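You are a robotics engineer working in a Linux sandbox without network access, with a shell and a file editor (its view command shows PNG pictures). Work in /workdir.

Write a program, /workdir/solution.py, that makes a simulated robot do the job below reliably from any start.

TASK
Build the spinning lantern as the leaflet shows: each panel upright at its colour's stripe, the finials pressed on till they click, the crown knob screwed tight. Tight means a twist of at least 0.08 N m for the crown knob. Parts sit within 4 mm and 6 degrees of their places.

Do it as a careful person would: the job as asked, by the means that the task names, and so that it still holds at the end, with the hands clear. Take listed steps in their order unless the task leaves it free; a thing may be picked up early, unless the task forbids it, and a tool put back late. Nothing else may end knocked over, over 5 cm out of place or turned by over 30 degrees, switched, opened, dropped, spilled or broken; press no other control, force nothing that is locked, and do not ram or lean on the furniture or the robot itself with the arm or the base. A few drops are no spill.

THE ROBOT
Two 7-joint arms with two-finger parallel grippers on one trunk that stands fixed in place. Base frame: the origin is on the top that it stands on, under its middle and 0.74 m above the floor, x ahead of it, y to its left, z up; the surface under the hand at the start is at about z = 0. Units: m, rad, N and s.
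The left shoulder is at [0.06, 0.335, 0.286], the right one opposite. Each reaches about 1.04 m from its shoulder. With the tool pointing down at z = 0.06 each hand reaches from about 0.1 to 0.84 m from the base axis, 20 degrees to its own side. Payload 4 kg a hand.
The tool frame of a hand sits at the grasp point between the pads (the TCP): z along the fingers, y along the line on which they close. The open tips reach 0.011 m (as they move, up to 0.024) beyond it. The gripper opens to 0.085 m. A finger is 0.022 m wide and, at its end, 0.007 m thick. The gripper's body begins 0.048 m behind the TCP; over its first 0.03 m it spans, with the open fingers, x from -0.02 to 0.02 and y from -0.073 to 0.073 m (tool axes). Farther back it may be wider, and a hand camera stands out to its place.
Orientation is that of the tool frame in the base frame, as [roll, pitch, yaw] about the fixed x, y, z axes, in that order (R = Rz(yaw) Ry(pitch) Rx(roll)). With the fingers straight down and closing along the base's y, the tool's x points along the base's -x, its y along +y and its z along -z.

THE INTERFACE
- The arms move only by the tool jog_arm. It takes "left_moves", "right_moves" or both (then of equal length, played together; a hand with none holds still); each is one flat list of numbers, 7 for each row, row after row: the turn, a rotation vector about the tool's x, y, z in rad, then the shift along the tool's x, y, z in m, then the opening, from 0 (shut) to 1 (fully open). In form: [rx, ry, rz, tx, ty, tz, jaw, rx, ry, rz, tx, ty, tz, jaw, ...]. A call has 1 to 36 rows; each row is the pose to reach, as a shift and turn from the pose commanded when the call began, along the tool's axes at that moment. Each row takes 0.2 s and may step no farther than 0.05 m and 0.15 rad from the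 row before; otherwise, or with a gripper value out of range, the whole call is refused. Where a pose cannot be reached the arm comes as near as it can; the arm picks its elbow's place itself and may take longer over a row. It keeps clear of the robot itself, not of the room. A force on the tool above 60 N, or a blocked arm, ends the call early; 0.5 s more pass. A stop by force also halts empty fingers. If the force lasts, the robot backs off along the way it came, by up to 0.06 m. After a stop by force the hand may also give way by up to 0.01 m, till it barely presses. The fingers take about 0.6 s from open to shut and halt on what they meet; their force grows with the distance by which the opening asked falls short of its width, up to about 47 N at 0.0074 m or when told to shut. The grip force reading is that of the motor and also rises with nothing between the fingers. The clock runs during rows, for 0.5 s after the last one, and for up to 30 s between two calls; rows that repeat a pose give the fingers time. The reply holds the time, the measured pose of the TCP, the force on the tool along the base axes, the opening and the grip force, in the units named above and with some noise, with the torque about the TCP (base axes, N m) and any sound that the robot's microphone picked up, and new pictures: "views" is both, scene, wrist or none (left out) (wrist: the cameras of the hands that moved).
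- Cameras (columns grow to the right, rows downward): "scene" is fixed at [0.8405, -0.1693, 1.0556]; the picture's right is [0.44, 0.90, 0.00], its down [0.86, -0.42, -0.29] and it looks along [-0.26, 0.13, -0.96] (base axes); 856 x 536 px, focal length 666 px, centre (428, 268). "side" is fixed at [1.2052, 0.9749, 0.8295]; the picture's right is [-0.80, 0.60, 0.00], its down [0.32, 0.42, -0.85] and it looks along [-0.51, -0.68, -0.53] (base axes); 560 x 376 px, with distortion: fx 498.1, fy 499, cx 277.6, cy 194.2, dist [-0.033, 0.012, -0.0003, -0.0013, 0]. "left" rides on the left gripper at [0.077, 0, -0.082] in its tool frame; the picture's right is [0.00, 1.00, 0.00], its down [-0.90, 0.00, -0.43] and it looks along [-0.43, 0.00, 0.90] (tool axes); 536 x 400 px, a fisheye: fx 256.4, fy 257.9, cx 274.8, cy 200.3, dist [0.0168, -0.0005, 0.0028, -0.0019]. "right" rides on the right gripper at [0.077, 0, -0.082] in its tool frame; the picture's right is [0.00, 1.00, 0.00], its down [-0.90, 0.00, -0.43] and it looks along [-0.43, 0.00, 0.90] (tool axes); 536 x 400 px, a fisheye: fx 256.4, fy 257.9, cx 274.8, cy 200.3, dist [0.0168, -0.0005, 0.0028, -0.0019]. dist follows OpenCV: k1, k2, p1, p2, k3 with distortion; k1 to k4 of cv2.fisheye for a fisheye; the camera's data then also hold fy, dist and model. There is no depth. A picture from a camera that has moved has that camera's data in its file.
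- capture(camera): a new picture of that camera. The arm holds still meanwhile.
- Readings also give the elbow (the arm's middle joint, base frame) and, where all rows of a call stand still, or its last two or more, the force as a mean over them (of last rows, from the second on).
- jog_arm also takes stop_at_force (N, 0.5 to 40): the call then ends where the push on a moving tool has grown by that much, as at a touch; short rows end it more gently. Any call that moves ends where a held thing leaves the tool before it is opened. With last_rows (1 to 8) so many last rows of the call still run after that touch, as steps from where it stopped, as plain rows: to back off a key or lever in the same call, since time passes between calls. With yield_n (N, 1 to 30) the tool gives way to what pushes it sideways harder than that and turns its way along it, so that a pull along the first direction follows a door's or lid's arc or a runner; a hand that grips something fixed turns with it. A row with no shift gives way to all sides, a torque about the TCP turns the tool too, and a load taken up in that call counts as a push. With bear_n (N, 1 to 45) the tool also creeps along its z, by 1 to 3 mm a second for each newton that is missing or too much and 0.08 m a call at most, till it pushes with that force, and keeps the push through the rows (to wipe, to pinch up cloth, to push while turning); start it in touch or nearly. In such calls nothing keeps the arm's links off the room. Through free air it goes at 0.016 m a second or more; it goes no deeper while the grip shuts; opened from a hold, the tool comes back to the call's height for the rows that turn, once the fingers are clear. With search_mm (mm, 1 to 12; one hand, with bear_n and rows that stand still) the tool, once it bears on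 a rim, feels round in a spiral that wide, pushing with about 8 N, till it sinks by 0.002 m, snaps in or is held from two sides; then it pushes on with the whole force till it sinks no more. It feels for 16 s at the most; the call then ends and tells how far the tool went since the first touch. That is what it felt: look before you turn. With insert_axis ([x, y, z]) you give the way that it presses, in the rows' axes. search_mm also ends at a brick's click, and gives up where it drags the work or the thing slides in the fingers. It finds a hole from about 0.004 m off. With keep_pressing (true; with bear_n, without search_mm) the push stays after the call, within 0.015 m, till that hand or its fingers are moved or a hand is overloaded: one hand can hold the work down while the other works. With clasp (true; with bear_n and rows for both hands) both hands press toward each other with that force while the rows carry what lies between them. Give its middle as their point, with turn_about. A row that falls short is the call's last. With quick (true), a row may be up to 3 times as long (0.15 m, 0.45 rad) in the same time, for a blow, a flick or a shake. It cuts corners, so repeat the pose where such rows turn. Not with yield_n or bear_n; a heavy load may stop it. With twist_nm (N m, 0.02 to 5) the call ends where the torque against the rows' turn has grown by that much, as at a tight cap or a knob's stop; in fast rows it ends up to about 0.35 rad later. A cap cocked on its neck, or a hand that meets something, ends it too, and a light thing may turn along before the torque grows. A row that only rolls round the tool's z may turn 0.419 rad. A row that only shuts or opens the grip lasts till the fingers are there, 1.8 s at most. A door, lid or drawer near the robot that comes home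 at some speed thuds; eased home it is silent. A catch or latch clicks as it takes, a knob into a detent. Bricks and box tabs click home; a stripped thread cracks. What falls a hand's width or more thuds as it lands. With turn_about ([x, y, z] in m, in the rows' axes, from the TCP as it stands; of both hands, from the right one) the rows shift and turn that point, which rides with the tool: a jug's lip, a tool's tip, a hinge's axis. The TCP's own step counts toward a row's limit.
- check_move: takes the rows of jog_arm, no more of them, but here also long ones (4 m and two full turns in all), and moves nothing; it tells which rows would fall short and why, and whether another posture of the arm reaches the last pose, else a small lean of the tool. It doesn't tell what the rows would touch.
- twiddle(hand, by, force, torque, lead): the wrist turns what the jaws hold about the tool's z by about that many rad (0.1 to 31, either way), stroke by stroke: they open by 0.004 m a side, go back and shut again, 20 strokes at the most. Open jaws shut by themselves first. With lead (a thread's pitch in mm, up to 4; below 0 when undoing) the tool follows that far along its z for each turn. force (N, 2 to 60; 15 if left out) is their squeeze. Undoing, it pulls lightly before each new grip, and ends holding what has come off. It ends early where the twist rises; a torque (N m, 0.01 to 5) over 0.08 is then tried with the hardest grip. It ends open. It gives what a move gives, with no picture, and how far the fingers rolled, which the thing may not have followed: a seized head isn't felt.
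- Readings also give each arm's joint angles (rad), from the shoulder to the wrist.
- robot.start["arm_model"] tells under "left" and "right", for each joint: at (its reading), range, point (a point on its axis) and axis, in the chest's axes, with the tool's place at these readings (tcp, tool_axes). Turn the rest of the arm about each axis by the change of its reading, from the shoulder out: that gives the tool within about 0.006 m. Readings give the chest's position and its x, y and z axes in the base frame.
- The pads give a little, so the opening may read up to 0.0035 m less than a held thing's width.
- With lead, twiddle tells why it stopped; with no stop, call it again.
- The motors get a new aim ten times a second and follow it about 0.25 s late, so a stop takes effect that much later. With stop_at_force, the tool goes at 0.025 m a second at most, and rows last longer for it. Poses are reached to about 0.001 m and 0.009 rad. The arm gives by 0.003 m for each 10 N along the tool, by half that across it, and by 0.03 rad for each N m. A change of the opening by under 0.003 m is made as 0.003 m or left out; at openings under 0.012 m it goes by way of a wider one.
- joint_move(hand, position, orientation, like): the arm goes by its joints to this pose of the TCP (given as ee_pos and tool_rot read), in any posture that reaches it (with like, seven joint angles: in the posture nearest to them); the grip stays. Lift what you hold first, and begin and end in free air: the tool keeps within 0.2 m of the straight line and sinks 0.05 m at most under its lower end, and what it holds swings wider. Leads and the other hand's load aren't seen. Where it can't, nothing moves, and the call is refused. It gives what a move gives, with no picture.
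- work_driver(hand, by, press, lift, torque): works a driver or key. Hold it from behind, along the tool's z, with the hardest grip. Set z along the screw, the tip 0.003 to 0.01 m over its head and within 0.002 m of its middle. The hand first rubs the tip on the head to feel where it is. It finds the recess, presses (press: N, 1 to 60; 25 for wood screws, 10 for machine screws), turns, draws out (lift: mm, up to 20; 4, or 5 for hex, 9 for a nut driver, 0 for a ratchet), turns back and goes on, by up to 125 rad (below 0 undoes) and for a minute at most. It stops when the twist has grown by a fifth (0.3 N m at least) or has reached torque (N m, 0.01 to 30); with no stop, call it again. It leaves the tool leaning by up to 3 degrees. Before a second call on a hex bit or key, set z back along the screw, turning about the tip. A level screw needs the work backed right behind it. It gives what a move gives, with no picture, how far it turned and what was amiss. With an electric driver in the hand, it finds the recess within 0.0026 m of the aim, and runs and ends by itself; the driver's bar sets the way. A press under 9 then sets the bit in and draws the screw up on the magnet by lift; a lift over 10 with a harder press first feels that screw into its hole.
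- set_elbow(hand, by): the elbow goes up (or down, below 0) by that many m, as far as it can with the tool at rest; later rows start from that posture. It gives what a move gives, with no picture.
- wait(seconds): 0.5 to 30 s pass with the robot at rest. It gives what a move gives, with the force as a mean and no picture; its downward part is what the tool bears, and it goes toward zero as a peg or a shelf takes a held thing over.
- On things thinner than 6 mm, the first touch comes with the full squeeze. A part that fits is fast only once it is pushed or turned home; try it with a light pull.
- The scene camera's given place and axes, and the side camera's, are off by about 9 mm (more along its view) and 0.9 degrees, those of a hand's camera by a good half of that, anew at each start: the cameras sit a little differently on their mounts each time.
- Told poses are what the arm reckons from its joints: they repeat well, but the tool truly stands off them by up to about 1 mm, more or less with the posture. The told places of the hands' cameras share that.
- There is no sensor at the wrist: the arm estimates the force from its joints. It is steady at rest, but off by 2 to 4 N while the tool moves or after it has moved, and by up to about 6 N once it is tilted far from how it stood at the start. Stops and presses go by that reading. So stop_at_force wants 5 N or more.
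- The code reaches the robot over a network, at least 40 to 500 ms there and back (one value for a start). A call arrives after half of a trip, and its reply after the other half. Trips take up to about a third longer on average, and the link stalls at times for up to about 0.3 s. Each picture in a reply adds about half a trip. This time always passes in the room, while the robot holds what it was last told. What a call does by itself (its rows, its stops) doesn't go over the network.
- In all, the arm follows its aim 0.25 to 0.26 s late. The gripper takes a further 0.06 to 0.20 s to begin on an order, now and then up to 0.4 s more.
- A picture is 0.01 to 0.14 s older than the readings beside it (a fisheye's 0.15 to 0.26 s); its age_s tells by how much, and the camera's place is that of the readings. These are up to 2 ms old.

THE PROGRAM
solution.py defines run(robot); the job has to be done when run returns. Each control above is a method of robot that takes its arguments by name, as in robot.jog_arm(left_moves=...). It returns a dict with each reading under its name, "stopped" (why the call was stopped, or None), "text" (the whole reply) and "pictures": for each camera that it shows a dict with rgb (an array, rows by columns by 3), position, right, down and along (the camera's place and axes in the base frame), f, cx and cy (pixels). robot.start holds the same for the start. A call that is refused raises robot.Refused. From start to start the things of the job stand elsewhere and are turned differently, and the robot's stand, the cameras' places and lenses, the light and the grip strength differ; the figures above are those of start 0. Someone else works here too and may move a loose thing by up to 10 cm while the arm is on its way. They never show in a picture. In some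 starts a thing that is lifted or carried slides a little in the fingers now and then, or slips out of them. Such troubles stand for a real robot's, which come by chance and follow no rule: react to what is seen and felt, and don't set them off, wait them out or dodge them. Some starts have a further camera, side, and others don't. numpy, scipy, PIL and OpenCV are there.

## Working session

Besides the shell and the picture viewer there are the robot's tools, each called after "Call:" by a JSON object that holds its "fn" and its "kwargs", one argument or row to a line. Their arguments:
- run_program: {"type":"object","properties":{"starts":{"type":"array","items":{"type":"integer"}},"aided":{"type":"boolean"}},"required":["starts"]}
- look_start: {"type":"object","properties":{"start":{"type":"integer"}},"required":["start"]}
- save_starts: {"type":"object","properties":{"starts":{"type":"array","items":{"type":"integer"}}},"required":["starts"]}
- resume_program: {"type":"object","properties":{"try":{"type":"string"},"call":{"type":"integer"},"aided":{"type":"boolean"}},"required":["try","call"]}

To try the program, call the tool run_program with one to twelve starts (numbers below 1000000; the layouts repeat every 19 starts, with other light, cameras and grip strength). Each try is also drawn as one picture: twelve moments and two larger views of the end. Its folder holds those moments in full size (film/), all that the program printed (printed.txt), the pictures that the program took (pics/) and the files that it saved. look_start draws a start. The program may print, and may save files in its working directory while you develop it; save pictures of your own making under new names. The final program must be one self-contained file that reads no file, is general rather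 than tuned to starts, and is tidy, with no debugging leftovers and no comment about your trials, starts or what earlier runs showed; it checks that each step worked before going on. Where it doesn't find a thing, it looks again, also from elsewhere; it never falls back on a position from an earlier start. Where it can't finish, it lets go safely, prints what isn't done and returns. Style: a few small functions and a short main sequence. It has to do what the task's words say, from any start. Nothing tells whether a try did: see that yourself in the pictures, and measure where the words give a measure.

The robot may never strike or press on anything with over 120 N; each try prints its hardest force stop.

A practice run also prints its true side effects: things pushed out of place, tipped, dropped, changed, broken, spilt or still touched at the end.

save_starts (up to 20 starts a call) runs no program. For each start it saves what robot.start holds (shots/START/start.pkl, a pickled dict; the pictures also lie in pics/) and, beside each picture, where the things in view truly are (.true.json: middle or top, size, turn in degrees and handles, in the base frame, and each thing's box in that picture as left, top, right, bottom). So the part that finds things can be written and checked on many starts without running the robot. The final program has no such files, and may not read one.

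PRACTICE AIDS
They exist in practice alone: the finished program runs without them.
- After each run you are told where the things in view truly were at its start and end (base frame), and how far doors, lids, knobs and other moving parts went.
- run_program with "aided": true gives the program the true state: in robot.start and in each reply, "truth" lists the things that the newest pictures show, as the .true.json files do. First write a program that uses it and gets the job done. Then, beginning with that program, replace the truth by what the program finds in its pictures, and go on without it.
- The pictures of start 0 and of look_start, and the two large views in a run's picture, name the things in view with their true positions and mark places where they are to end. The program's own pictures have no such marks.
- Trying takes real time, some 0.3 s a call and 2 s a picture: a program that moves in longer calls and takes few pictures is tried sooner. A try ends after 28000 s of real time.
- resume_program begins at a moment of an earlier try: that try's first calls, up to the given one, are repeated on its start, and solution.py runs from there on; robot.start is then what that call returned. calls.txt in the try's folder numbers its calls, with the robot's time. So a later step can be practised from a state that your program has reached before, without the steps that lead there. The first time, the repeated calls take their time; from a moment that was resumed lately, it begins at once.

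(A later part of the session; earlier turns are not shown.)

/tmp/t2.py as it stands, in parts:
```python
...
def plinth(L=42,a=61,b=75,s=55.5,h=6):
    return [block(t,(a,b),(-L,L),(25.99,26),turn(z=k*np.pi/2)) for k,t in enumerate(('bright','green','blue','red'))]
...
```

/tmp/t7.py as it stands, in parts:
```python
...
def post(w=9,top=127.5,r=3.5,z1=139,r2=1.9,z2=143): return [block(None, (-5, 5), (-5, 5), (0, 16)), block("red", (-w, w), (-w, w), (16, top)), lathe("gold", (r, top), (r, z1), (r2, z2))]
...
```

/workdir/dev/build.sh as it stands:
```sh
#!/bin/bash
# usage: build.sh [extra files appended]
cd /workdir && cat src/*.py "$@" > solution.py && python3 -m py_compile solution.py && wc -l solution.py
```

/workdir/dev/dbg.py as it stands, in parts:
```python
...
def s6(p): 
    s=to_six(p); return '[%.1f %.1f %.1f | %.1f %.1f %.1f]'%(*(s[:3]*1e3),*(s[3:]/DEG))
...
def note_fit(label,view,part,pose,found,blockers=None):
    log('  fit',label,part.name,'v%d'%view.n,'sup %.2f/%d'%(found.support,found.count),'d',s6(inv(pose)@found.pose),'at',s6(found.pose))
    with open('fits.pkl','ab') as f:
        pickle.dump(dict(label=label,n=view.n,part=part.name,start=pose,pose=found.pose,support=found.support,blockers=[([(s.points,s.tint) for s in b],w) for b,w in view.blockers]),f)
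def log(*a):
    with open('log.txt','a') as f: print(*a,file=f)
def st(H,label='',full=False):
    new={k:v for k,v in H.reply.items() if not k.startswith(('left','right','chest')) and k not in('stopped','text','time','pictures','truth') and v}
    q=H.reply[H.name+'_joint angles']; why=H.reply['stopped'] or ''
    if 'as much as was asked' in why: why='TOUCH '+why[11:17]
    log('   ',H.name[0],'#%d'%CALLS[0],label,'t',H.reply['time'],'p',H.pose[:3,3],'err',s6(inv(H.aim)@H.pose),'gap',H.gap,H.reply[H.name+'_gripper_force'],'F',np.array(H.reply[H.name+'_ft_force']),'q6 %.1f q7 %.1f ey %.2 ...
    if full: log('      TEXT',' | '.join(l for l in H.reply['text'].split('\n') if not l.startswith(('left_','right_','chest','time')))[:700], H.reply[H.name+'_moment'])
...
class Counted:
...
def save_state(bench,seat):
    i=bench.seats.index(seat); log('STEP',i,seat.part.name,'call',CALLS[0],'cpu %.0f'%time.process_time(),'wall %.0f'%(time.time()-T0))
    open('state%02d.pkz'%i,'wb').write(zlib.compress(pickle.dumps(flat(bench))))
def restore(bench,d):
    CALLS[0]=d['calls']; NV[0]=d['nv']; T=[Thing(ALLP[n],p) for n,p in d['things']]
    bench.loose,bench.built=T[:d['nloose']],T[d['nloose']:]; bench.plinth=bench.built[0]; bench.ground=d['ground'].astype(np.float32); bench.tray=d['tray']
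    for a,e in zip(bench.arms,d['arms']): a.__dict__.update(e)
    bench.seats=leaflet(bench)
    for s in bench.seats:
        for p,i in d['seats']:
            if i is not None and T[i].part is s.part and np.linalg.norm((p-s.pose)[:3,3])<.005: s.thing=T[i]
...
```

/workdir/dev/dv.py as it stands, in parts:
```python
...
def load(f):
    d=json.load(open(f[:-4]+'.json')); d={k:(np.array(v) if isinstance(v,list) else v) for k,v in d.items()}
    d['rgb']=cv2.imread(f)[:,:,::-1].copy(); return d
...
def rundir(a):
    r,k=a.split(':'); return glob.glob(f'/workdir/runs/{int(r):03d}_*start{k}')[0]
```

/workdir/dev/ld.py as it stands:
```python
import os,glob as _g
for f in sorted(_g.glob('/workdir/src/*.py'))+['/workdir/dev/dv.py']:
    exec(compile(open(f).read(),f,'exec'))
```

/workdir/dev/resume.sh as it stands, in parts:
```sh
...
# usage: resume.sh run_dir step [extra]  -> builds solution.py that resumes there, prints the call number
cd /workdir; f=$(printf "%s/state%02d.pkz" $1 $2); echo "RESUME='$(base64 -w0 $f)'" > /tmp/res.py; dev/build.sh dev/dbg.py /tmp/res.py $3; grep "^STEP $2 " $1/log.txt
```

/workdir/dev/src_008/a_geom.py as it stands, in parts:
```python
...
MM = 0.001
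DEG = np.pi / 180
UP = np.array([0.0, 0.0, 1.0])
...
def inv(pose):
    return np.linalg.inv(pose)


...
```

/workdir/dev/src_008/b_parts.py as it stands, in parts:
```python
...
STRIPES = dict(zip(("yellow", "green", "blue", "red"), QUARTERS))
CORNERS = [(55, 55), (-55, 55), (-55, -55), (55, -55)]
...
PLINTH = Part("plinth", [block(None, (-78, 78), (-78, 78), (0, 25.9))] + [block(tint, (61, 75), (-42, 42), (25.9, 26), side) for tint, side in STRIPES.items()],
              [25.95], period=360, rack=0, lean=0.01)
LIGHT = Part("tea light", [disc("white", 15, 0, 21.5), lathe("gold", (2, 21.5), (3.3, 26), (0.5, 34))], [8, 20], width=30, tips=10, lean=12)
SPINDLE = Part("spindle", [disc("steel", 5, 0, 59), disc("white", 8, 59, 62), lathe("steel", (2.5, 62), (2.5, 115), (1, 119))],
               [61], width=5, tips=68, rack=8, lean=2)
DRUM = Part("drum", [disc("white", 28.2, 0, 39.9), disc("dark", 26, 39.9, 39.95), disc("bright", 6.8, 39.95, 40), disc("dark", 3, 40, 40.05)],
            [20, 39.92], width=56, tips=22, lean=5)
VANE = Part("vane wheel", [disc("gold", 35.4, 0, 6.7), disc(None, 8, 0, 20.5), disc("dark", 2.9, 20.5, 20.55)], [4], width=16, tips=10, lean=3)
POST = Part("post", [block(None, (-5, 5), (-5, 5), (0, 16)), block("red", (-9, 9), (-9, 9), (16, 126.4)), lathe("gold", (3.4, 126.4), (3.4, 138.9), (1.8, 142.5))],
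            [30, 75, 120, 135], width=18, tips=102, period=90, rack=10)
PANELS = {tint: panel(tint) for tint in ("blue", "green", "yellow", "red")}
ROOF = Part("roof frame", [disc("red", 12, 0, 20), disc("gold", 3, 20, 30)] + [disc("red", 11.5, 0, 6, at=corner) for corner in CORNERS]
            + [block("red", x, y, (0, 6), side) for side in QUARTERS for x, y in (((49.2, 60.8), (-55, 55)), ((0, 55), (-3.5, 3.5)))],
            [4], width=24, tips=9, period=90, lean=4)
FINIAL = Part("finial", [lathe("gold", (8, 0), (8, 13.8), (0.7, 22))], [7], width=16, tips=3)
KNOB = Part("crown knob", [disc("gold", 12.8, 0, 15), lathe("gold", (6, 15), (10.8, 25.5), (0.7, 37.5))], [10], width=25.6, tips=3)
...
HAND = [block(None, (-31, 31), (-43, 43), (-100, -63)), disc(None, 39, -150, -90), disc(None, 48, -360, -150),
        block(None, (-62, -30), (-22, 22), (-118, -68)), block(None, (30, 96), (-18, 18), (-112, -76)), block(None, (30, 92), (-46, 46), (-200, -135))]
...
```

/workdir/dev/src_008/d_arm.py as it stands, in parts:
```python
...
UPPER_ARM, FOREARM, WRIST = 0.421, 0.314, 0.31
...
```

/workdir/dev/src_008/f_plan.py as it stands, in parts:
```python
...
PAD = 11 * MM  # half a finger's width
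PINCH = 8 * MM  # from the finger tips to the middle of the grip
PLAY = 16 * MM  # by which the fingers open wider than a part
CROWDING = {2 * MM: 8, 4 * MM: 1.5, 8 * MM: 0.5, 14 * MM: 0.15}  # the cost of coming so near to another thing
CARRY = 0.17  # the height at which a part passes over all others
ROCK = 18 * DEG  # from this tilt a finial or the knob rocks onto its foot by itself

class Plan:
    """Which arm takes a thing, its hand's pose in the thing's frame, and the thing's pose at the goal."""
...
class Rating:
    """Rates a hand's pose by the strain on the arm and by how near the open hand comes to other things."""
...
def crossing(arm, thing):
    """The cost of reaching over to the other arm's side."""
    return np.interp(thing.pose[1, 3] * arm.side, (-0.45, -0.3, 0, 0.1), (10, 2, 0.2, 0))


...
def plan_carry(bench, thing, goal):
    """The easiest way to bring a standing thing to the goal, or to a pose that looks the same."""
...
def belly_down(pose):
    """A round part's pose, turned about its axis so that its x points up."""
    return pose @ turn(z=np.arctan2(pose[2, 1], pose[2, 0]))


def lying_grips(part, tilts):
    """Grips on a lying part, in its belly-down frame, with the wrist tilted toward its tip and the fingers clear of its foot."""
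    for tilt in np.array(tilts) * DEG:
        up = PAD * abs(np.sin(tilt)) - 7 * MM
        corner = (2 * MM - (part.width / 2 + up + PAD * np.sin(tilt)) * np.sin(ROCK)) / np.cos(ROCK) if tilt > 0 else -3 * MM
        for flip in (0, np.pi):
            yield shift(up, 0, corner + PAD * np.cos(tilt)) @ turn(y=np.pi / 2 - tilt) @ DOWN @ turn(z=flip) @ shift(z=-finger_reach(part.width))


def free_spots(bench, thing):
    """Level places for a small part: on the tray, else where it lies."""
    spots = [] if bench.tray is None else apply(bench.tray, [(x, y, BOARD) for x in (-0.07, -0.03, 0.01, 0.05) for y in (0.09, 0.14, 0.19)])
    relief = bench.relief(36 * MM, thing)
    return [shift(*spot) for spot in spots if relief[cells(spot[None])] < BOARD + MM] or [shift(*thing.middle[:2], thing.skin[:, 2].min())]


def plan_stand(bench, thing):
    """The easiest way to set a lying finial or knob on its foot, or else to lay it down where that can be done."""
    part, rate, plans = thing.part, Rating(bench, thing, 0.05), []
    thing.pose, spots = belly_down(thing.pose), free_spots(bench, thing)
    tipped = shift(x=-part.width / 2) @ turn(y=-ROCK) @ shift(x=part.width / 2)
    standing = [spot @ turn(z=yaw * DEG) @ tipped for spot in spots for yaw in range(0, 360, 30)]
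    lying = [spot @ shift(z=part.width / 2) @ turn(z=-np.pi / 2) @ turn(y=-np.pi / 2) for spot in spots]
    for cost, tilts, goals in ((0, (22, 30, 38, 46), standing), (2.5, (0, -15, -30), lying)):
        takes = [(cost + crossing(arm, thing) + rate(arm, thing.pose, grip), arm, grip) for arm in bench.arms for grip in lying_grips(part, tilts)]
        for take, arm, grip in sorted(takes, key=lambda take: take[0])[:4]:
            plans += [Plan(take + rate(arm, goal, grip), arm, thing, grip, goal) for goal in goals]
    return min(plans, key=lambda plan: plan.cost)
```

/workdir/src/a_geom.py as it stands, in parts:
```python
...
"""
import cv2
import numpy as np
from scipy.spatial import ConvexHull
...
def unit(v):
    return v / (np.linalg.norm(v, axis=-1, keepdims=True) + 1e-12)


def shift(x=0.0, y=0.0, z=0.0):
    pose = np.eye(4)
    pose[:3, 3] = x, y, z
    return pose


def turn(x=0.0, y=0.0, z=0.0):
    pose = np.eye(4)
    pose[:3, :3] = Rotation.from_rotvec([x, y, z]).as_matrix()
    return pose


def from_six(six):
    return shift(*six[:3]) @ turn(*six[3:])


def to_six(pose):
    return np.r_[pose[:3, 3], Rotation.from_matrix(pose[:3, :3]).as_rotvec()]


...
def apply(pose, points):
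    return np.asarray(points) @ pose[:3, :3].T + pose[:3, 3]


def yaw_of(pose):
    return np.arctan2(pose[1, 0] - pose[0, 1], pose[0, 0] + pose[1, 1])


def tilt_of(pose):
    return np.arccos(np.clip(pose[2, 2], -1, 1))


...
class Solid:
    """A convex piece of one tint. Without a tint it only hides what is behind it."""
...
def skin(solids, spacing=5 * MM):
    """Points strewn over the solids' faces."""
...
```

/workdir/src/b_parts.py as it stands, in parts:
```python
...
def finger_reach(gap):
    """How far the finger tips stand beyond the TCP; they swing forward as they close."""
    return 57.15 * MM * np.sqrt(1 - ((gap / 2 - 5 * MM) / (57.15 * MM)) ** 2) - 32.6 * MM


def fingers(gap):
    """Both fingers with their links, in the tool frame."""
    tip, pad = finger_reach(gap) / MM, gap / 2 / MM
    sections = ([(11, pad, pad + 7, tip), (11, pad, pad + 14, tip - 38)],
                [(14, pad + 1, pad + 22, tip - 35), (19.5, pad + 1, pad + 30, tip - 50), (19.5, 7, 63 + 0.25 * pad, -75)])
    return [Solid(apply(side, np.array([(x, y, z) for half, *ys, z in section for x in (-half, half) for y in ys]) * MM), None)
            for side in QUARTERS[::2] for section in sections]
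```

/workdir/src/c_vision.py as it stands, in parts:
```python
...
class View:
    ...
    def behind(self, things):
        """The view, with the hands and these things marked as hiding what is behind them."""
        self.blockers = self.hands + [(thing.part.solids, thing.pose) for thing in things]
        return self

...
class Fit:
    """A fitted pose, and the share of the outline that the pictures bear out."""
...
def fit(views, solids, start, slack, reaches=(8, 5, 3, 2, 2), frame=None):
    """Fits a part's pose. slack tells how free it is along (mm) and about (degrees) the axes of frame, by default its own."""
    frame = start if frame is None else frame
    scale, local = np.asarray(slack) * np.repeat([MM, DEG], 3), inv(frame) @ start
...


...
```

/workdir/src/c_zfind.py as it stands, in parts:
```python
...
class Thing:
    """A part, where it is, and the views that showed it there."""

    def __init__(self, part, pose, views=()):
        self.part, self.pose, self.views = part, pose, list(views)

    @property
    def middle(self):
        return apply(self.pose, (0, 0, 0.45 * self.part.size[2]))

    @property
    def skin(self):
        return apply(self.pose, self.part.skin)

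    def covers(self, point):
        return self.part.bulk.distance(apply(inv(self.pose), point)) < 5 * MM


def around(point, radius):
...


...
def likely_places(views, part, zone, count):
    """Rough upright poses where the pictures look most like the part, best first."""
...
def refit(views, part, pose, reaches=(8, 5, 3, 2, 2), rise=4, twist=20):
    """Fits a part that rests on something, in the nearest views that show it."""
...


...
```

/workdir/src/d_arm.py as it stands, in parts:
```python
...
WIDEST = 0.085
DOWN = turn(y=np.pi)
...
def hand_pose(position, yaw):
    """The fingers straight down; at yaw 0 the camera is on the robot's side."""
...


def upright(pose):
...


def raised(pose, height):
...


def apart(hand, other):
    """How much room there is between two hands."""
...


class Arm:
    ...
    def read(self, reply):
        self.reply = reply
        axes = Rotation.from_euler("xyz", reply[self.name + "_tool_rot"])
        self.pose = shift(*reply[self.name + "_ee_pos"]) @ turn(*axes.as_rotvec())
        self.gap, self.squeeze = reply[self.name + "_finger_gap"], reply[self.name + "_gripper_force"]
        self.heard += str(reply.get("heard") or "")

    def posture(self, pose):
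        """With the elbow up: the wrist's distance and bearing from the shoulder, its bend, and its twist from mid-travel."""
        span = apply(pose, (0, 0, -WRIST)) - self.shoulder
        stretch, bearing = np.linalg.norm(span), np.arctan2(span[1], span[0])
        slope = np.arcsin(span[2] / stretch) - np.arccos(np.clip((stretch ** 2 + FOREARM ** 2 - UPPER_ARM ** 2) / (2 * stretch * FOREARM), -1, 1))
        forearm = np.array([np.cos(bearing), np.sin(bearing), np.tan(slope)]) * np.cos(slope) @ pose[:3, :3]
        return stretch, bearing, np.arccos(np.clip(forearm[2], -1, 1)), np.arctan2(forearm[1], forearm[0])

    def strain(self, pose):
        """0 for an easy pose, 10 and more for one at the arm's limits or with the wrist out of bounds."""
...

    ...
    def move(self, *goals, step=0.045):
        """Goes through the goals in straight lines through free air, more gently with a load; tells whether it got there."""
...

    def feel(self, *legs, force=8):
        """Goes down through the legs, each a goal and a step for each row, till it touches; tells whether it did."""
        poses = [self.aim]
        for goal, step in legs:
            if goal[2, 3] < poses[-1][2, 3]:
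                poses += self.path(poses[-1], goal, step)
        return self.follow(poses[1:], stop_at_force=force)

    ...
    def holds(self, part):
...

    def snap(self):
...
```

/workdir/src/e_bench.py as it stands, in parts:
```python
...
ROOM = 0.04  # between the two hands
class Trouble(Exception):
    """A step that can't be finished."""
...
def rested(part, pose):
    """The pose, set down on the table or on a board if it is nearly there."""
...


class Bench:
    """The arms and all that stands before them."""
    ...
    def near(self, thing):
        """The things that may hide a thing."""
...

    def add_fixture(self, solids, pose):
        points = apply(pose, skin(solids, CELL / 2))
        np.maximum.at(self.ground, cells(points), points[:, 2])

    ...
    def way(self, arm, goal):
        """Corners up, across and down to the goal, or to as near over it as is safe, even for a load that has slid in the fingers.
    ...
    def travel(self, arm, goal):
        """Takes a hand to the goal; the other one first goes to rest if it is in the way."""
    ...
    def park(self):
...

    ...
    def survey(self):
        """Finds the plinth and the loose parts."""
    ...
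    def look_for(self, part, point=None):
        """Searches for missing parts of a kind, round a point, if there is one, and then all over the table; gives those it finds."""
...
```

```bash
cd /workdir; python3 - <<'E'
s=open('src/f_plan.py').read()
s=s.replace("PLAY = 16 * MM","PLAY = 12 * MM")
s=s.replace("ROCK = 18 * DEG  # from this tilt a finial or the knob rocks onto its foot by itself","ROCK = 18 * DEG  # from this tilt a small round part rocks onto its foot by itself")
a=s.index("def lying_grips"); b=s.index("def free_spots")
s=s[:a]+'''def lying_grips(part, tilts, edges):
    """Grips on a lying part, in its belly-down frame, with the wrist tilted toward its tip and the fingers' edge so far from its foot."""
    for tilt, edge in zip(tilts, edges):
        up = PAD * abs(np.sin(tilt)) - 7 * MM
        for flip in (0, np.pi):
            yield shift(up, 0, edge + PAD * np.cos(tilt)) @ turn(y=np.pi / 2 - tilt) @ DOWN @ turn(z=flip) @ shift(z=-finger_reach(part.width))


'''+s[b:]
a=s.index("def plan_stand")
s=s[:a]+'''def plan_stand(bench, thing):
    """The easiest way to set a lying round part on its foot, or else to lay it down where that can be done."""
    part, rate, plans = thing.part, Rating(bench, thing, 0.05), []
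    thing.pose, spots = belly_down(thing.pose), free_spots(bench, thing)
    tipped = shift(x=-part.width / 2) @ turn(y=-ROCK) @ shift(x=part.width / 2)
    standing = [spot @ turn(z=yaw * DEG) @ tipped for spot in spots for yaw in range(0, 360, 30)]
    lying = [spot @ shift(z=part.width / 2) @ turn(z=-np.pi / 2) @ turn(y=-np.pi / 2) for spot in spots]
    tilts = np.array([22, 30, 38, 46]) * DEG
    edges = (2 * MM - (part.width / 2 - 7 * MM + 2 * PAD * np.sin(tilts)) * np.sin(ROCK)) / np.cos(ROCK)
    options = [(0, lying_grips(part, tilts, edges), standing)]
    options += [(2.5 + 100 * edge, lying_grips(part, np.arange(-30, 31, 15) * DEG, [edge] * 5), lying) for edge in (-3 * MM, 2 * MM, 6 * MM)]
    for cost, grips, goals in options:
        takes = [(cost + crossing(arm, thing) + rate(arm, thing.pose, grip), arm, grip) for grip in grips for arm in bench.arms]
        for take, arm, grip in sorted(takes, key=lambda take: take[0])[:4]:
            plans += [Plan(take + rate(arm, goal, grip), arm, thing, grip, goal) for goal in goals]
    return min(plans, key=lambda plan: plan.cost)


def plan_watch(watcher, hands, target):
    """A pose from which a hand's camera sees a target under the other hand, best along the line on which that one's fingers close."""
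    options = []
    for bearing in np.arange(30, 151, 20) * DEG * watcher.side:
        out = np.array([np.cos(bearing), np.sin(bearing), 0])
        for distance in (0.2, 0.24, 0.28):
            eye = target + out * distance + UP * max(0.15, 0.27 - target[2])
            for side in (1, -1):
                pose = hand_pose(eye, bearing - side * np.pi / 2) @ turn(x=side * 20 * DEG) @ shift(-0.037, 0, 0.0815)
                room = min(apart(pose, hand) for hand in hands)
                options.append((watcher.strain(pose) + np.interp(room, (ROOM, 1.6 * ROOM), (20, 0)) - 2 * abs(out @ hands[-1][:3, 1]) + 6 * distance, pose))
    return min(options, key=lambda option: option[0])[1]
'''
open('src/f_plan.py','w').write(s)
E
cat > src/g_job.py <<'E'


# ---------------------------------------------------------------- picking

class Slip(Exception):
    """A part has left the fingers."""


def check_hold(arm):
    if not arm.holds(arm.load.part):
        raise Slip


def is_lying(thing):
    return tilt_of(thing.pose) > 1


def sight(bench, arm, thing):
    """Looks whether a loose thing is still there, and refines its pose."""
    part, view = thing.part, arm.snap().behind(bench.near(thing))
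    twist = 0.5 if part is POST else 20
    found = refit([view], part, thing.pose, rise=0.5, twist=twist)
    note_fit('sight', view, part, thing.pose, found)  #DBG
    if found.support < 0.5 or found.count < 20:
        return False
    both = refit([view] + thing.views, part, found.pose, (3, 2, 2), rise=0.5, twist=twist)
    note_fit('both', view, part, thing.pose, both)  #DBG
    still = np.linalg.norm(Thing(part, both.pose).middle - Thing(part, found.pose).middle) < 4 * MM and both.support > 0.5
    pose, thing.views = (both.pose, thing.views + [view]) if still else (found.pose, [view])
    if not part.period:
        pose = belly_down(pose) if is_lying(thing) else pose @ turn(z=yaw_of(inv(pose) @ thing.pose))
    thing.pose = rested(part, pose)
    return True


def grab(bench, plan):
    """Grips the thing as planned and draws it steadily up; tells whether the hand has it."""
    arm, thing, part = plan.arm, plan.thing, plan.thing.part
    hand = thing.pose @ plan.grip
    back = unit(UP - hand[2, 1] * hand[:3, 1])
    clear = shift(*back * (thing.skin[:, 2].max() - apply(hand, skin(fingers(part.width)))[:, 2].min() + 20 * MM)) @ hand
    arm.move(clear)
    arm.feel((hand, 5 * MM))
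    if arm.pose[2, 3] - hand[2, 3] < 2.5 * MM:
        arm.grip(part.width - part.squeeze)
        if arm.holds(part):
            # The fingers centre and square the part, but only across the line on which they close.
            error = to_six(inv(arm.pose) @ hand) * (1, 0, 1, 0, 1, 0)
            arm.move(clear, step=8 * MM)
            if arm.holds(part):
                arm.load = Thing(part, from_six(error) @ inv(plan.grip))
                bench.loose.remove(thing)
                return True
    log('  ! grab failed')  #DBG
    arm.grip(part.width + PLAY)
    arm.move(clear, step=0.02)
    return False


def let_go(arm):
    """Opens the fingers and draws them up off the part."""
    part = arm.load.part
    rise = arm.held.skin[:, 2].max() - apply(arm.pose, skin(fingers(part.width)))[:, 2].min() + 25 * MM
    arm.load = None
    arm.grip(max(part.width + 11 * MM, 14 * MM))
    arm.move(raised(arm.aim, rise), step=0.02)


def set_down(bench, arm, goal):
    """Sets the held part down outside the lantern."""
    part, hand = arm.load.part, goal @ inv(arm.load.pose)
    bench.travel(arm, raised(hand, 0.02))
    check_hold(arm)
    arm.feel((raised(hand, 8 * MM), 5 * MM), (raised(hand, -4 * MM), 1.5 * MM), force=6)
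    log('   stood at %.1f' % ((arm.pose - hand)[2, 3] * 1e3))  #DBG
    let_go(arm)
    if abs(tilt_of(goal) - ROCK) < DEG:
        goal = shift(*apply(goal, (-part.width / 2, 0, 0)) + unit(goal[:3, 0] * (1, 1, 0)) * part.width / 2)
    bench.loose.append(Thing(part, goal))


def pick(bench, part, goal):
    """Takes a part of the kind in the way that suits the goal, standing it up first if it lies; gives the plan."""
    fresh = []
    for _ in range(10):
        things = [thing for thing in bench.loose if thing.part is part] or bench.look_for(part)
        plans = [plan_carry(bench, thing, goal) for thing in things if not is_lying(thing)] or [plan_stand(bench, thing) for thing in things]
        if not plans:
            raise Trouble(f"no {part.name} was found")
        plan = min(plans, key=lambda plan: plan.cost)
        arm, thing = plan.arm, plan.thing
        log('PICK', part.name, arm.name, 'cost %.2f' % plan.cost, 'grip', s6(plan.grip), 'at', s6(thing.pose), 'goal', s6(plan.goal))  #DBG
        arm.opening = min(part.width + PLAY, WIDEST)
        bench.travel(arm, raised(thing.pose @ plan.grip, 0.045 if is_lying(thing) else part.size[2] - part.tips + 0.03))
        if not sight(bench, arm, thing) and thing not in fresh:
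            log('  ! not sighted')  #DBG
            bench.loose.remove(thing)
            fresh = bench.look_for(part, thing.middle)
            continue
        fresh = []
        if grab(bench, plan):
            if not is_lying(thing):
                return plan
            set_down(bench, arm, plan.goal)
    raise Trouble(f"the {part.name} could not be picked up")


# ---------------------------------------------------------------- measuring at the lantern

def look(bench, arms):
    """Pictures from the hands. The first that shows the lantern updates its pose, and the others are brought in line with it."""
    base = inv(bench.plinth.pose)
    model = [Solid(apply(base @ thing.pose, solid.points), solid.tint) for thing in bench.built for solid in thing.part.solids]
    held = [arm.held for arm in bench.arms if arm.load]
    views, lined_up = [arm.snap() for arm in arms], False
    for arm, view in zip(arms, views):
        other = bench.other(arm)
        view.hands.append((HAND + fingers(other.gap), other.pose))
        level = shift(*bench.plinth.pose[:2, 3]) @ turn(z=yaw_of(bench.plinth.pose))
        found = fit([view.behind(held + bench.loose)], model, level, (2, 2, 0.3, 0.05, 0.05, 1.5))
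        note_fit('lantern', view, PLINTH, bench.plinth.pose, found)  #DBG
        if found.support > 0.45 and found.count > 60:
            if lined_up:
                view.pose = bench.plinth.pose @ inv(found.pose) @ view.pose
            else:
                bench.move_lantern(found.pose)
            lined_up = True
    if not lined_up:
        follow_plinth(bench, views)
    return views


def follow_plinth(bench, views):
    """Finds the plinth again after it has been moved."""
    places = likely_places(views, PLINTH, around(bench.plinth.middle, 0.14), 2)
    found = max((refit(views, PLINTH, place, (14, 12, 8, 6, 4, 3, 2)) for place in places), key=lambda found: found.support, default=None)
    log('  ! lantern not seen', found and (s6(found.pose), found.support))  #DBG
    if found and found.support > 0.5:
        bench.move_lantern(found.pose)


def fit_load(bench, arm, views):
    """Finds how the part sits in the fingers: it may have slid down and swung about the pads."""
    part, pose = arm.load.part, arm.held.pose
    views = [view.behind(bench.built) for view in views]
    pads = arm.pose @ shift(z=finger_reach(arm.gap) - PINCH)
    swings = [pads @ turn(y=angle * DEG) @ inv(pads) for angle in ((0, -5, 5) if part.size[2] > 0.1 else (0,))]
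    starts = [raised(swing @ pose, -drop) for drop in np.arange(0, part.size[2] - part.tips, 6 * MM) for swing in swings]
    fits = [fit(views, part.solids, start, (2, 0.5, 3, 0.4, 3, 0.4), (6, 4, 3), pads) for start in starts]
    best = max(fits, key=lambda found: found.support + 0.03 * (found is fits[0]))
    found = fit(views, part.solids, best.pose, (1.5, 0.4, 1.5, 0.4, 2, 0.4), (3, 2, 2), pads)
    for view in views: note_fit('load', view, part, pose, found)  #DBG
    log('   in hand change', s6(inv(pads) @ found.pose @ inv(pose) @ pads), 'first %.2f' % fits[0].support)  #DBG
    if found.support > 0.35:
        arm.load.pose = inv(arm.pose) @ found.pose


def host_offset(bench, arm, views, seat):
    """How far the tops of the seat's hosts stand off their places."""
    offsets = []
    for host in (host.thing for host in seat.hosts):
        top, screens = (0, 0, host.part.size[2]), bench.near(host) + [arm.held]
        found = fit([view.behind(screens) for view in views], host.part.solids, host.pose, (0.8, 0.8, 0.3, 0.7, 0.7, 2), (6, 4, 3, 2, 2))
        for view in views: note_fit('host', view, host.part, host.pose, found)  #DBG
        offsets.append((apply(found.pose, top) - apply(host.pose, top)) * (found.support > 0.4 and found.count > 15))
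    log('   offsets', (np.array(offsets) * 1e3).round(1).tolist())  #DBG
    return np.mean(offsets, axis=0) * (1, 1, 0) if offsets else np.zeros(3)


def shows_seated(bench, views, thing):
    """Tells whether the views show the thing where it belongs."""
    found = fit([view.behind(bench.near(thing)) for view in views], thing.part.solids, thing.pose, (1.5, 1.5, 1.5, 1.5, 1.5, 2))
    for view in views: note_fit('placed', view, thing.part, thing.pose, found)  #DBG
    error = inv(thing.pose) @ found.pose
    return found.support > 0.4 and found.count > 12 and np.linalg.norm(error[:3, 3]) < 3.5 * MM and tilt_of(error) < 5 * DEG


# ---------------------------------------------------------------- placing

NUDGES = np.array([(0, 0, 0), (0, 0, 0), (1.3, 0, 0), (-1.3, 0, 0), (0, 1.3, 0), (0, -1.3, 0)]) * MM
THREAD = 5.7 * MM  # how far the knob goes down its thread


class Seat:
    """A part's place on the plinth. entry is how far above it the part meets what guides it: the hosts, or else the plinth."""

    def __init__(self, part, pose, entry, hosts=()):
        self.part, self.pose, self.entry, self.hosts, self.thing = part, pose, entry * MM, hosts, None


def post_watcher(bench, arm, seat, home):
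    """Brings the free hand's camera to bear on a part that stands well out of the fingers; gives the arms whose cameras see it."""
    if seat.part.size.max() < 0.05:
        return [arm]
    watcher, target = bench.other(arm), apply(bench.plinth.pose @ seat.pose, (0, 0, min(seat.entry, 0.11) + 0.01))
    try:
        bench.travel(watcher, plan_watch(watcher, [arm.aim, raised(home, seat.entry), home], target))
    except Trouble:
        log('  ! no watcher')  #DBG
        return [arm]
    return [arm, watcher]


def lower(arm, home, entry, offset):
    """Lowers the part through the mouth of its seat, which stands off by the offset; tells whether it touched down."""
    mouth = shift(*offset) @ raised(home, entry)
    level = max(arm.aim[2, 3], mouth[2, 3] + 16 * MM)
    arm.move(*[raised(pose, level - pose[2, 3]) for pose in (arm.aim, mouth)], raised(mouth, 16 * MM))
    touched = arm.feel((raised(mouth, 6 * MM), 5 * MM), (raised(mouth, -6 * MM), 2 * MM), (raised(home, 5 * MM), 5 * MM), (raised(home, -7 * MM), 2 * MM))
    log('   height %.1f' % ((arm.pose - home)[2, 3] * 1e3), 'lateral', (arm.pose - home)[:2, 3] * 1e3)  #DBG
    check_hold(arm)
    return touched


def insert(bench, plan, seat):
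    """Brings the held part into its seat; tells whether it sits there. It draws the part back and measures anew when it catches."""
    arm, spot = plan.arm, inv(bench.plinth.pose) @ plan.goal

    def home():
        return bench.plinth.pose @ spot @ inv(arm.load.pose)

    def is_home():
        return -6 * MM < (arm.pose - home())[2, 3] < 3 * MM

    for nudge in NUDGES:
        bench.travel(arm, shift(*unit(home()[:3, 0] * (1, 1, 0)) * -0.035) @ raised(home(), seat.entry + 0.02))
        check_hold(arm)
        arms = post_watcher(bench, arm, seat, home())
        views = look(bench, arms)
        check_hold(arm)
        fit_load(bench, arm, views)
        arm.heard = ""
        touched = lower(arm, home(), seat.entry, host_offset(bench, arm, views, seat) + nudge)
        if touched and not is_home():
            fit_load(bench, arm, look(bench, arms))
            log('  ! caught; now height %.1f' % ((arm.pose - home())[2, 3] * 1e3))  #DBG
        if touched and is_home():
            return True
        arm.move(raised(arm.aim, max(0, (home() - arm.aim)[2, 3] + seat.entry) + 16 * MM), step=8 * MM)
    return False


def click_finial(arm, finial):
    """Presses on the finial's tip with the shut fingers, harder each time, till it clicks."""
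    arm.grip(0)
    tip = apply(finial.pose, (0, 0, FINIAL.size[2]))
    hand = shift(*(tip - apply(arm.aim, (0, 0, finger_reach(0))))) @ arm.aim
    inward = unit((arm.shoulder - tip) * (1, 1, 0))
    for forces in ((16, 24, 32, 40), (40, 15)):
        if "snap" not in arm.heard:
            arm.move(raised(hand, 8 * MM))
            arm.feel((raised(hand, -6 * MM), 2 * MM))
            log('   tip at %.1f' % ((arm.pose - hand)[2, 3] * 1e3))  #DBG
        for force in forces:
            if "snap" not in arm.heard:
                arm.feel((shift(*(0.15 * inward - UP) * 0.04) @ arm.aim, 2.5 * MM), force=force)
    arm.move(raised(hand, 25 * MM))
    finial.pose = raised(finial.pose, -1.3 * MM)
    return "snap" in arm.heard


def screw_knob(bench, arm):
    """Turns the knob down its thread; tells whether it came tight at the thread's end."""
    start = arm.pose
    for _ in range(5):
        arm.read(bench.robot.twiddle(hand=arm.name, by=31, force=30, torque=0.13, lead=1))
        arm.aim, arm.opening = arm.pose, arm.gap
        st(arm, 'twiddle', True)  #DBG
        if arm.reply["stopped"]:
            return "torque" in arm.reply["stopped"] and (start - arm.pose)[2, 3] > THREAD / 2
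    return False


def confirm(bench, arm, thing):
    """Looks whether a thing sits in its place, if need be from two more sides."""
    for aside in (None, 0.05, -0.1):
        if aside:
            bench.travel(arm, raised(upright(arm.aim), 0.01) @ shift(y=aside))
        if shows_seated(bench, look(bench, [arm]), thing):
            return True
    log('  ! not confirmed')  #DBG
    return False


def mount(bench, seat):
    """Fetches a part for the seat and fits it, beginning again if it slips out or won't go in."""
    save_state(bench, seat)  #DBG
    part = seat.part
    for _ in range(5):
        thing, fast = Thing(part, bench.plinth.pose @ seat.pose), None
        try:
            plan = pick(bench, part, thing.pose)
            arm = plan.arm
            if not insert(bench, plan, seat):
                log('  ! put back')  #DBG
                set_down(bench, arm, plan.thing.pose)
                continue
            fast = part is not KNOB or screw_knob(bench, arm)
            let_go(arm)
        except Slip:
            arm = next(arm for arm in bench.arms if arm.load)
            log('SLIP', part.name, s6(arm.pose))  #DBG
            arm.load = None
            arm.grip(part.width + PLAY)
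        spot = arm.pose[:3, 3]
        thing.pose = raised(bench.plinth.pose @ seat.pose, -THREAD * (part is KNOB and bool(fast)))
        if confirm(bench, arm, thing) or (not bench.look_for(part, spot) and fast):
            seat.thing = thing
            bench.built.append(thing)
            if part is FINIAL and not click_finial(arm, thing):
                print("Not done: a finial did not click")
            if part is KNOB and not fast:
                print("Not done: the crown knob is not tight")
            return
    raise Trouble(f"the {part.name} could not be fitted")


# ---------------------------------------------------------------- the leaflet

def leaflet(bench):
    """The seats in the leaflet's order; of like parts, the one farthest from the left shoulder comes first."""
    corners = sorted(CORNERS, key=lambda corner: -np.linalg.norm(apply(bench.plinth.pose, np.r_[corner, 0] * MM) - bench.arms[1].shoulder))
    lights = [Seat(LIGHT, shift(x * MM, 0, 18 * MM), 8) for x in (28, -28)]
    spindle = Seat(SPINDLE, shift(z=8.5 * MM), 17.5)
    drum = Seat(DRUM, shift(z=71 * MM), 56.5, [spindle])
    vane = Seat(VANE, shift(z=111 * MM), 16.5, [drum])
    posts = [Seat(POST, shift(x * MM, y * MM, 10 * MM), 16) for x, y in corners]
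    panels = [Seat(part, STRIPES[tint] @ shift(55 * MM, 0, 26 * MM), 110.5, [post for post in posts if post.pose[:3, 3] @ STRIPES[tint][:3, 0] > 0])
              for tint, part in PANELS.items()]
    roof = Seat(ROOF, shift(z=136.3 * MM), 16, posts)
    finials = [Seat(FINIAL, raised(post.pose, 132.5 * MM), 10, [post]) for post in posts]
    return [*lights, spindle, drum, vane, *posts, *panels, roof, *finials, Seat(KNOB, shift(z=156.3 * MM + THREAD), 4.3, [roof])]


def build(bench):
    try:
        if bench.plinth is None:
            bench.survey()
            bench.seats = leaflet(bench)
        for seat in bench.seats:
            if seat.thing is None:
                mount(bench, seat)
    except Trouble as trouble:
        print("Not done:", trouble)
    bench.park()


def run(robot):
    build(Bench(robot))
E
python3 - <<'E'
s=open('/workdir/src/d_arm.py').read()
s=s.replace('''    def posture(self, pose):''','''    @property
    def held(self):
        """The load where it is now."""
        return Thing(self.load.part, self.pose @ self.load.pose)

    def posture(self, pose):''')
open('/workdir/src/d_arm.py','w').write(s)
s=open('/workdir/src/e_bench.py').read()
s=s.replace('''    def add_fixture(self''','''    def move_lantern(self, pose):
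        change = pose @ inv(self.plinth.pose)
        for thing in self.built:
            thing.pose = change @ thing.pose

    def add_fixture(self''')
open('/workdir/src/e_bench.py','w').write(s)
E
dev/build.sh dev/dbg.py; cat /tmp/p1.py 2>/dev/null | head -50
```

```text
1337 solution.py
exec(open('/workdir/dev/ld.py').read())
import time
def log(*a): pass
class FakeRobot:
    def __init__(s,k): s.start=pickle.load(open(f'/workdir/shots/{k}/start.pkl','rb'))
NAMES={'lantern plinth':PLINTH,'battery tea light':LIGHT,'lantern spindle':SPINDLE,'picture drum':DRUM,'vane wheel':VANE,'grooved post':POST,'roof frame':ROOF,'corner finial':FINIAL,**{f'{t} lantern panel':p for t,p in PANELS.items()}}
def bench_of(k):
    b=Bench(FakeRobot(k))
    for t in json.load(open(f'/workdir/shots/{k}/pics/000_scene.true.json'))['things']:
        p=NAMES.get(t['name'])
        if p is None: continue
        c=t['centre']; th=Thing(p,shift(c[0],c[1],c[2]-t['size'][2]/2)@turn(z=(t['yaw']+(90 if p in PANELS.values() else 0))*DEG))
        if p is PLINTH: b.plinth=th;b.built=[th]
        else: b.loose.append(th)
        if p in RACKS:
            rack = apply(th.pose, skin([RACKS[p]], CELL)); np.maximum.at(b.ground, cells(rack), rack[:, 2])
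    return b
if __name__=='__main__':
  for k in map(int,sys.argv[1:]):
    b=bench_of(k); P=b.plinth.pose; t0=time.time()
    cs=sorted(CORNERS,key=lambda c:-np.linalg.norm(apply(P,A(*c,0)*MM)-b.arms[1].shoulder))
    seats=[(LIGHT,shift(s*.028,0,.022)) for s in(1,-1)]+[(SPINDLE,shift(z=.008)),(DRUM,shift(z=.07)),(VANE,shift(z=.11))]+[(POST,shift(*A(*c,10)*MM)) for c in cs]+[(p,STRIPES[t]@shift(.055,0,.026)) for t,p in PANELS.items()]+[(ROOF,shift(z=.1375))]+[(FINIAL,shift(*A(*c,143.5)*MM)) for c in cs]
    out=[]
    for part,seat in seats:
        th=[t for t in b.loose if t.part is part]
        if not th: continue
        pl=min((choose(b,t,P@seat) for t in th),key=lambda p:p.cost)
        if part is not FINIAL: b.loose.remove(pl.thing)
        b.built.append(Thing(part,pl.goal))
        lean=np.arcsin(np.clip(-pl.grip[2,0],-1,1))/DEG
        out.append('%s%s%.1f%s'%(part.name[:2],pl.arm.name[0].upper(),pl.cost,'/%.0f'%-lean if abs(lean)>1 else ''))
    print(k,' '.join(out),'%.0fs'%(time.time()-t0))
```

```bash
cd /workdir; python3 - <<'E'
s=open('/workdir/src/g_job.py').read()
a=s.index("def look(bench, arms):"); b=s.index("def fit_load")
s=s[:a]+'''def needs_watcher(part):
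    """Tells whether the part stands so far out of the fingers that the other hand's camera can see how it hangs."""
    return part.size.max() > 0.05


def look(bench, arm, part):
    """The hands' pictures of the lantern. The first updates its pose, and the other is brought in line with that."""
    base = inv(bench.plinth.pose)
    model = [Solid(apply(base @ thing.pose, solid.points), solid.tint) for thing in bench.built for solid in thing.part.solids]
    views, lined_up = [], []
    for eye in [arm, bench.other(arm)][:1 + needs_watcher(part)]:
        view, other = eye.snap(), bench.other(eye)
        view.hands.append((HAND + fingers(other.gap), other.pose))
        views.append(view.behind(bench.loose + ([arm.held] if arm.load else [])))
        found = fit([view], model, shift(*bench.plinth.pose[:2, 3]) @ turn(z=yaw_of(bench.plinth.pose)), (2, 2, 0.3, 0.05, 0.05, 1.5))
        note_fit('lantern', view, PLINTH, bench.plinth.pose, found)  #DBG
        if found.support > 0.4 and found.count > 60:
            if lined_up:
                view.pose = bench.plinth.pose @ inv(found.pose) @ view.pose
            else:
                bench.move_lantern(found.pose)
            lined_up.append(view)
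    if not lined_up:
        follow_plinth(bench, views)
    return views


def follow_plinth(bench, views):
    """Finds the plinth again after it has been moved."""
    places = likely_places(views, PLINTH, around(bench.plinth.middle, 0.14), 2)
    found = max((refit(views, PLINTH, place, (14, 12, 8, 6, 4, 3, 2)) for place in places), key=lambda found: found.support, default=None)
    log('  ! lantern not seen', found and (s6(found.pose), found.support, found.count))  #DBG
    if found and found.support > 0.5 and found.count > 100:
        bench.move_lantern(found.pose)


'''+s[b:]
a=s.index("def post_watcher"); b=s.index("def lower(")
s=s[:a]+'''def post_watcher(bench, arm, seat, home):
    """Brings the free hand's camera to bear on the mouth of the seat, if there is a way."""
    watcher, mouth = bench.other(arm), apply(bench.plinth.pose @ seat.pose, (0, 0, seat.entry + 0.01))
    with suppress(Trouble):
        bench.travel(watcher, plan_watch(watcher, [arm.aim, raised(home, seat.entry), home], mouth))


'''+s[b:]
s=s.replace('''        arms = post_watcher(bench, arm, seat, home())
        views = look(bench, arms)
''','''        if needs_watcher(seat.part):
            post_watcher(bench, arm, seat, home())
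        views = look(bench, arm, seat.part)
''').replace("fit_load(bench, arm, look(bench, arms))","fit_load(bench, arm, look(bench, arm, seat.part))")
s=s.replace('''    """Looks whether a thing sits in its place, if need be from two more sides."""
''','''    """Looks whether a thing sits in its place under the hand, if need be from two more sides."""
    if np.linalg.norm(arm.pose[:2, 3] - thing.middle[:2]) > 0.08:
        return False
''').replace("look(bench, [arm]), thing","look(bench, arm, thing.part), thing")
open('/workdir/src/g_job.py','w').write(s)
s=open('/workdir/src/a_geom.py').read()
s=s.replace('import cv2\n','from contextlib import suppress\n\nimport cv2\n')
open('/workdir/src/a_geom.py','w').write(s)
E
cat > dev/mock.py <<'E'
# kinematic mock for catching Python errors and timing the planners: mock.py rundir step [nsteps]
import os,sys,pickle,time
os.makedirs('/tmp/mock',exist_ok=True); os.system('rm -f /tmp/mock/*')
exec(open('/workdir/dev/ld.py').read())
d=rundir(sys.argv[1]); step=int(sys.argv[2]); n=int(sys.argv[3]) if len(sys.argv)>3 else 99
os.chdir('/tmp/mock'); exec(open('/workdir/dev/dbg.py').read())
class Mock:
    class Refused(Exception): pass
    def __init__(s):
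        s.start=pickle.load(open('/workdir/shots/0/start.pkl','rb')); s.r={k:v for k,v in s.start.items()}; s.r['stopped']=None; s.r['text']=''; s.t=0
    def arm(s,h): return next(a for a in B.arms if a.name==h)
    def put(s,h,p):
        s.r[h+'_ee_pos']=p[:3,3].copy(); s.r[h+'_tool_rot']=Rotation.from_matrix(p[:3,:3]).as_euler('xyz')
    def jog_arm(s,**k):
        h='left' if 'left_moves' in k else 'right'; rows=np.array(k[h+'_moves']).reshape(-1,7); a=s.arm(h)
        assert len(rows)<=36
        P=[np.eye(4)]+[from_six(r[[3,4,5,0,1,2]]) for r in rows]
        for p,q in zip(P,P[1:]):
            e=to_six(inv(p)@q); assert np.linalg.norm(e[:3])<=.0501 and np.linalg.norm(e[3:])<=.1501,e
        p=a.aim@P[-1]; s.r['stopped']=None; s.r['heard']=None
        if 'stop_at_force' in k and a.load: p=raised(p,.007); s.r['stopped']='touch'
        if k.get('stop_at_force',0)>10: s.r['heard']='snap'; p=a.aim; s.r['stopped']='touch'
        s.put(h,p); s.r['time']+=.2*len(rows)+.7
        w=W[0]; op=rows[-1,6]*WIDEST
        s.r[h+'_finger_gap']=max(op,w) if op>0 else 0; s.r[h+'_gripper_force']=30 if op<w else 0
        return dict(s.r)
    def capture(s,camera): return dict(s.r,stopped=None,heard=None)
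    def twiddle(s,hand,**k):
        s.put(hand,raised(s.arm(hand).aim,-.0057)); return dict(s.r,stopped='torque')
W=[0]
R=Mock(); B=Bench(Counted(R)); st0=pickle.loads(zlib.decompress(open(d+'/state%02d.pkz'%step,'rb').read()))
for a in st0['arms']: a['bound']=a.get('bound',-0.5)
restore(B,st0)
for a in B.arms: R.put(a.name,a.aim); a.pose=a.aim
_fit=fit
def fit(views,solids,start,*a,**k):
    f=_fit(views,solids,start,*a,**k); return Fit(start,.9,200)
_pick=pick
def pick(b,part,goal):
    W[0]=part.width; return _pick(b,part,goal)
_pw=plan_watch
def plan_watch(w,hands,t):
    p=_pw(w,hands,t); print('   watch',w.name,(p[:3,3]*1e3).round(),'strain %.2f room %.0f along %.2f'%(w.strain(p),1e3*min(apart(p,h) for h in hands),abs(unit(p[:2,3]-t[:2])@hands[-1][:2,1])),'wrist y %.2f'%apply(p,(0,0,-WRIST))[1]); return p
def keep(H,v): v.n=0
def note_fit(*a): pass
for seat in [s for s in B.seats if s.thing is None][:n]:
    t0=time.process_time(); t1=R.r['time']; mount(B,seat); print(seat.part.name,'cpu %.1f sim %.0f'%(time.process_time()-t0,R.r['time']-t1))
B.park()
E
python3 dev/mock.py 8:23 0
```

```text
tea light cpu 0.6 sim 22
tea light cpu 0.6 sim 27Traceback (most recent call last):
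  File "/workdir/dev/mock.py", line 47, in <module>
    t0=time.process_time(); t1=R.r['time']; mount(B,seat); print(seat.part.name,'cpu %.1f sim %.0f'%(time.process_time()-t0,R.r['time']-t1))
                                            ~~~~~^^^^^^^^
  File "/workdir/src/g_job.py", line 293, in mount
    plan = pick(bench, part, thing.pose)
  File "/workdir/dev/mock.py", line 40, in pick
    W[0]=part.width; return _pick(b,part,goal)
                            ~~~~~^^^^^^^^^^^^^
  File "/workdir/src/g_job.py", line 105, in pick
    raise Trouble(f"the {part.name} could not be picked up")
Trouble: the spindle could not be picked up
```

```bash
cd /workdir; sed -i "s/max(op,w) if op>0 else 0/max(op,w)/" dev/mock.py; python3 dev/mock.py 8:23 0; python3 dev/mock.py 8:24 2 | grep watch
```

```text
tea light cpu 0.6 sim 22
tea light cpu 0.6 sim 27
   watch right [ 465. -210.  193.] strain 0.01 room 96 along 0.93 wrist y -0.32
spindle cpu 1.7 sim 29
   watch left [465. 214. 211.] strain 0.01 room 91 along 0.83 wrist y 0.32
drum cpu 1.1 sim 29
   watch left [465. 214. 211.] strain 0.01 room 83 along 0.83 wrist y 0.32
vane wheel cpu 1.1 sim 24
   watch right [ 519. -266.  193.] strain 0.01 room 88 along 0.99 wrist y -0.37
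post cpu 1.7 sim 29
   watch right [ 521. -157.  193.] strain 0.00 room 88 along 0.99 wrist y -0.26
post cpu 1.8 sim 24
   watch right [ 484. -264.  193.] strain 0.02 room 86 along 0.98 wrist y -0.36
post cpu 1.9 sim 26
   watch right [ 486. -154.  193.] strain 0.01 room 90 along 0.98 wrist y -0.25
post cpu 2.0 sim 25
   watch left [595. 213. 220.] strain 0.01 room 66 along 0.15 wrist y 0.31
blue panel cpu 2.1 sim 32
   watch left [464. 159. 220.] strain 0.00 room 91 along 0.98 wrist y 0.27
green panel cpu 2.5 sim 29
   watch left [612. 141. 220.] strain 0.30 room 66 along 0.75 wrist y 0.19
yellow panel cpu 2.7 sim 31
   watch left [466. 269. 220.] strain 0.01 room 88 along 0.98 wrist y 0.38
red panel cpu 3.0 sim 32
   watch right [ 465. -210.  236.] strain 0.00 room 90 along 0.93 wrist y -0.32
roof frame cpu 3.7 sim 28
finial cpu 3.5 sim 33
finial cpu 4.5 sim 52
finial cpu 4.6 sim 56
finial cpu 4.8 sim 56
crown knob cpu 4.2 sim 23
   watch right [ 498. -174.  193.] strain 0.01 room 90 along 1.00 wrist y -0.27
   watch left [498. 199. 211.] strain 0.01 room 88 along 1.00 wrist y 0.30
   watch left [498. 199. 211.] strain 0.01 room 90 along 1.00 wrist y 0.30
   watch right [ 536. -242.  193.] strain 0.00 room 86 along 0.97 wrist y -0.34
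   watch right [ 566. -137.  193.] strain 0.01 room 86 along 0.97 wrist y -0.24
   watch right [ 500. -237.  193.] strain 0.01 room 87 along 0.99 wrist y -0.34
   watch right [ 461. -106.  193.] strain 0.01 room 82 along 0.97 wrist y -0.21
   watch left [628. 172. 220.] strain 0.01 room 90 along 0.99 wrist y 0.27
   watch left [445. 214. 220.] strain 0.57 room 69 along 0.72 wrist y 0.31
   watch left [584. 277. 220.] strain 0.01 room 74 along 0.90 wrist y 0.38
   watch left [456.  71. 220.] strain 0.08 room 92 along 1.00 wrist y 0.12
   watch right [ 498. -174.  236.] strain 0.01 room 90 along 1.00 wrist y -0.27
```

```bash
cd /workdir; python3 - <<'E'
s=open('/workdir/src/f_plan.py').read()
s=s.replace("for distance in (0.2, 0.24, 0.28):","for distance in (0.2, 0.25, 0.3):").replace("- 2 * abs(out @ hands[-1][:3, 1]) + 6 * distance","- 2 * np.sqrt(abs(out @ hands[-1][:3, 1])) + 5 * distance")
open('/workdir/src/f_plan.py','w').write(s)
E
python3 dev/mock.py 8:23 9 4 | grep watch; python3 dev/mock.py 8:24 9 4 | grep watch; python3 dev/mock.py 8:30 9 4 | grep watch; dev/build.sh dev/dbg.py
```

```text
   watch left [598. 222. 220.] strain 0.01 room 76 along 0.16 wrist y 0.32
   watch left [463. 169. 220.] strain 0.00 room 98 along 0.98 wrist y 0.28
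   watch left [594. 236. 220.] strain 0.02 room 96 along 0.51 wrist y 0.32
   watch left [467. 279. 220.] strain 0.01 room 98 along 0.98 wrist y 0.39
   watch left [631. 180. 220.] strain 0.01 room 100 along 1.00 wrist y 0.28
   watch left [515. 249. 220.] strain 0.01 room 88 along 0.43 wrist y 0.35
   watch left [583. 286. 220.] strain 0.01 room 83 along 0.90 wrist y 0.39
   watch left [527. 114. 220.] strain 0.08 room 65 along 0.90 wrist y 0.17
   watch left [482. 176. 220.] strain 0.00 room 100 along 1.00 wrist y 0.28
   watch left [570. 193. 220.] strain 0.02 room 75 along 0.64 wrist y 0.27
   watch left [464. 284. 220.] strain 0.01 room 100 along 1.00 wrist y 0.39
   watch left [605. 238. 220.] strain 0.01 room 96 along 0.34 wrist y 0.34
1340 solution.py
```

```bash
cd /workdir; cat > /tmp/m2.py <<'E'
src=open('/workdir/dev/mock.py').read()
src=src.replace("    p=_pw(w,hands,t);","""    print([s6(h) for h in hands],t)
    for bearing in np.arange(10, 171, 20) * DEG * w.side:
        out = np.array([np.cos(bearing), np.sin(bearing), 0]); o=[]
        for distance in (0.2, 0.25, 0.3):
            eye = t + out * distance + UP * max(0.15, 0.27 - t[2])
            for side in (1, -1):
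                pose = hand_pose(eye, bearing - side * np.pi / 2) @ turn(x=side * 20 * DEG) @ shift(-0.037, 0, 0.0815)
                o.append('%.1f/%.0f'%(w.strain(pose),1e3*min(apart(pose, hand) for hand in hands)))
        print(round(bearing/DEG),o)
    p=_pw(w,hands,t);""")
exec(src)
E
python3 /tmp/m2.py 8:23 9 1
```

```text
['[556.0 -34.3 292.0 | -129.1 -125.5 0.0]', '[557.0 0.7 246.0 | -129.1 -125.5 0.0]', '[557.0 0.7 135.5 | -129.1 -125.5 0.0]'] [0.557  0.0007 0.1465]
10 ['53.2/52', '44.3/48', '60.2/99', '54.7/97', '60.2/147', '60.0/147']
30 ['41.8/51', '28.8/33', '49.8/99', '37.5/83', '58.2/148', '46.6/133']
50 ['31.9/45', '0.3/20', '38.6/80', '1.6/69', '42.7/125', '22.9/119']
70 ['10.1/18', '0.0/29', '10.2/67', '0.0/76', '10.3/117', '0.0/124']
90 ['10.0/28', '0.0/28', '10.0/77', '0.0/76', '10.0/126', '0.0/125']
110 ['10.0/26', '0.0/21', '10.0/72', '0.3/69', '10.0/120', '2.6/118']
130 ['0.5/21', '3.7/48', '5.0/70', '8.8/84', '15.2/120', '10.0/130']
150 ['4.2/35', '3.2/49', '9.9/84', '8.8/98', '10.0/134', '10.2/148']
170 ['1.9/49', '4.8/50', '6.3/98', '10.0/100', '10.0/147', '13.3/149']
   watch left [598. 222. 220.] strain 0.01 room 76 along 0.16 wrist y 0.32
blue panel cpu 2.2 sim 32
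```

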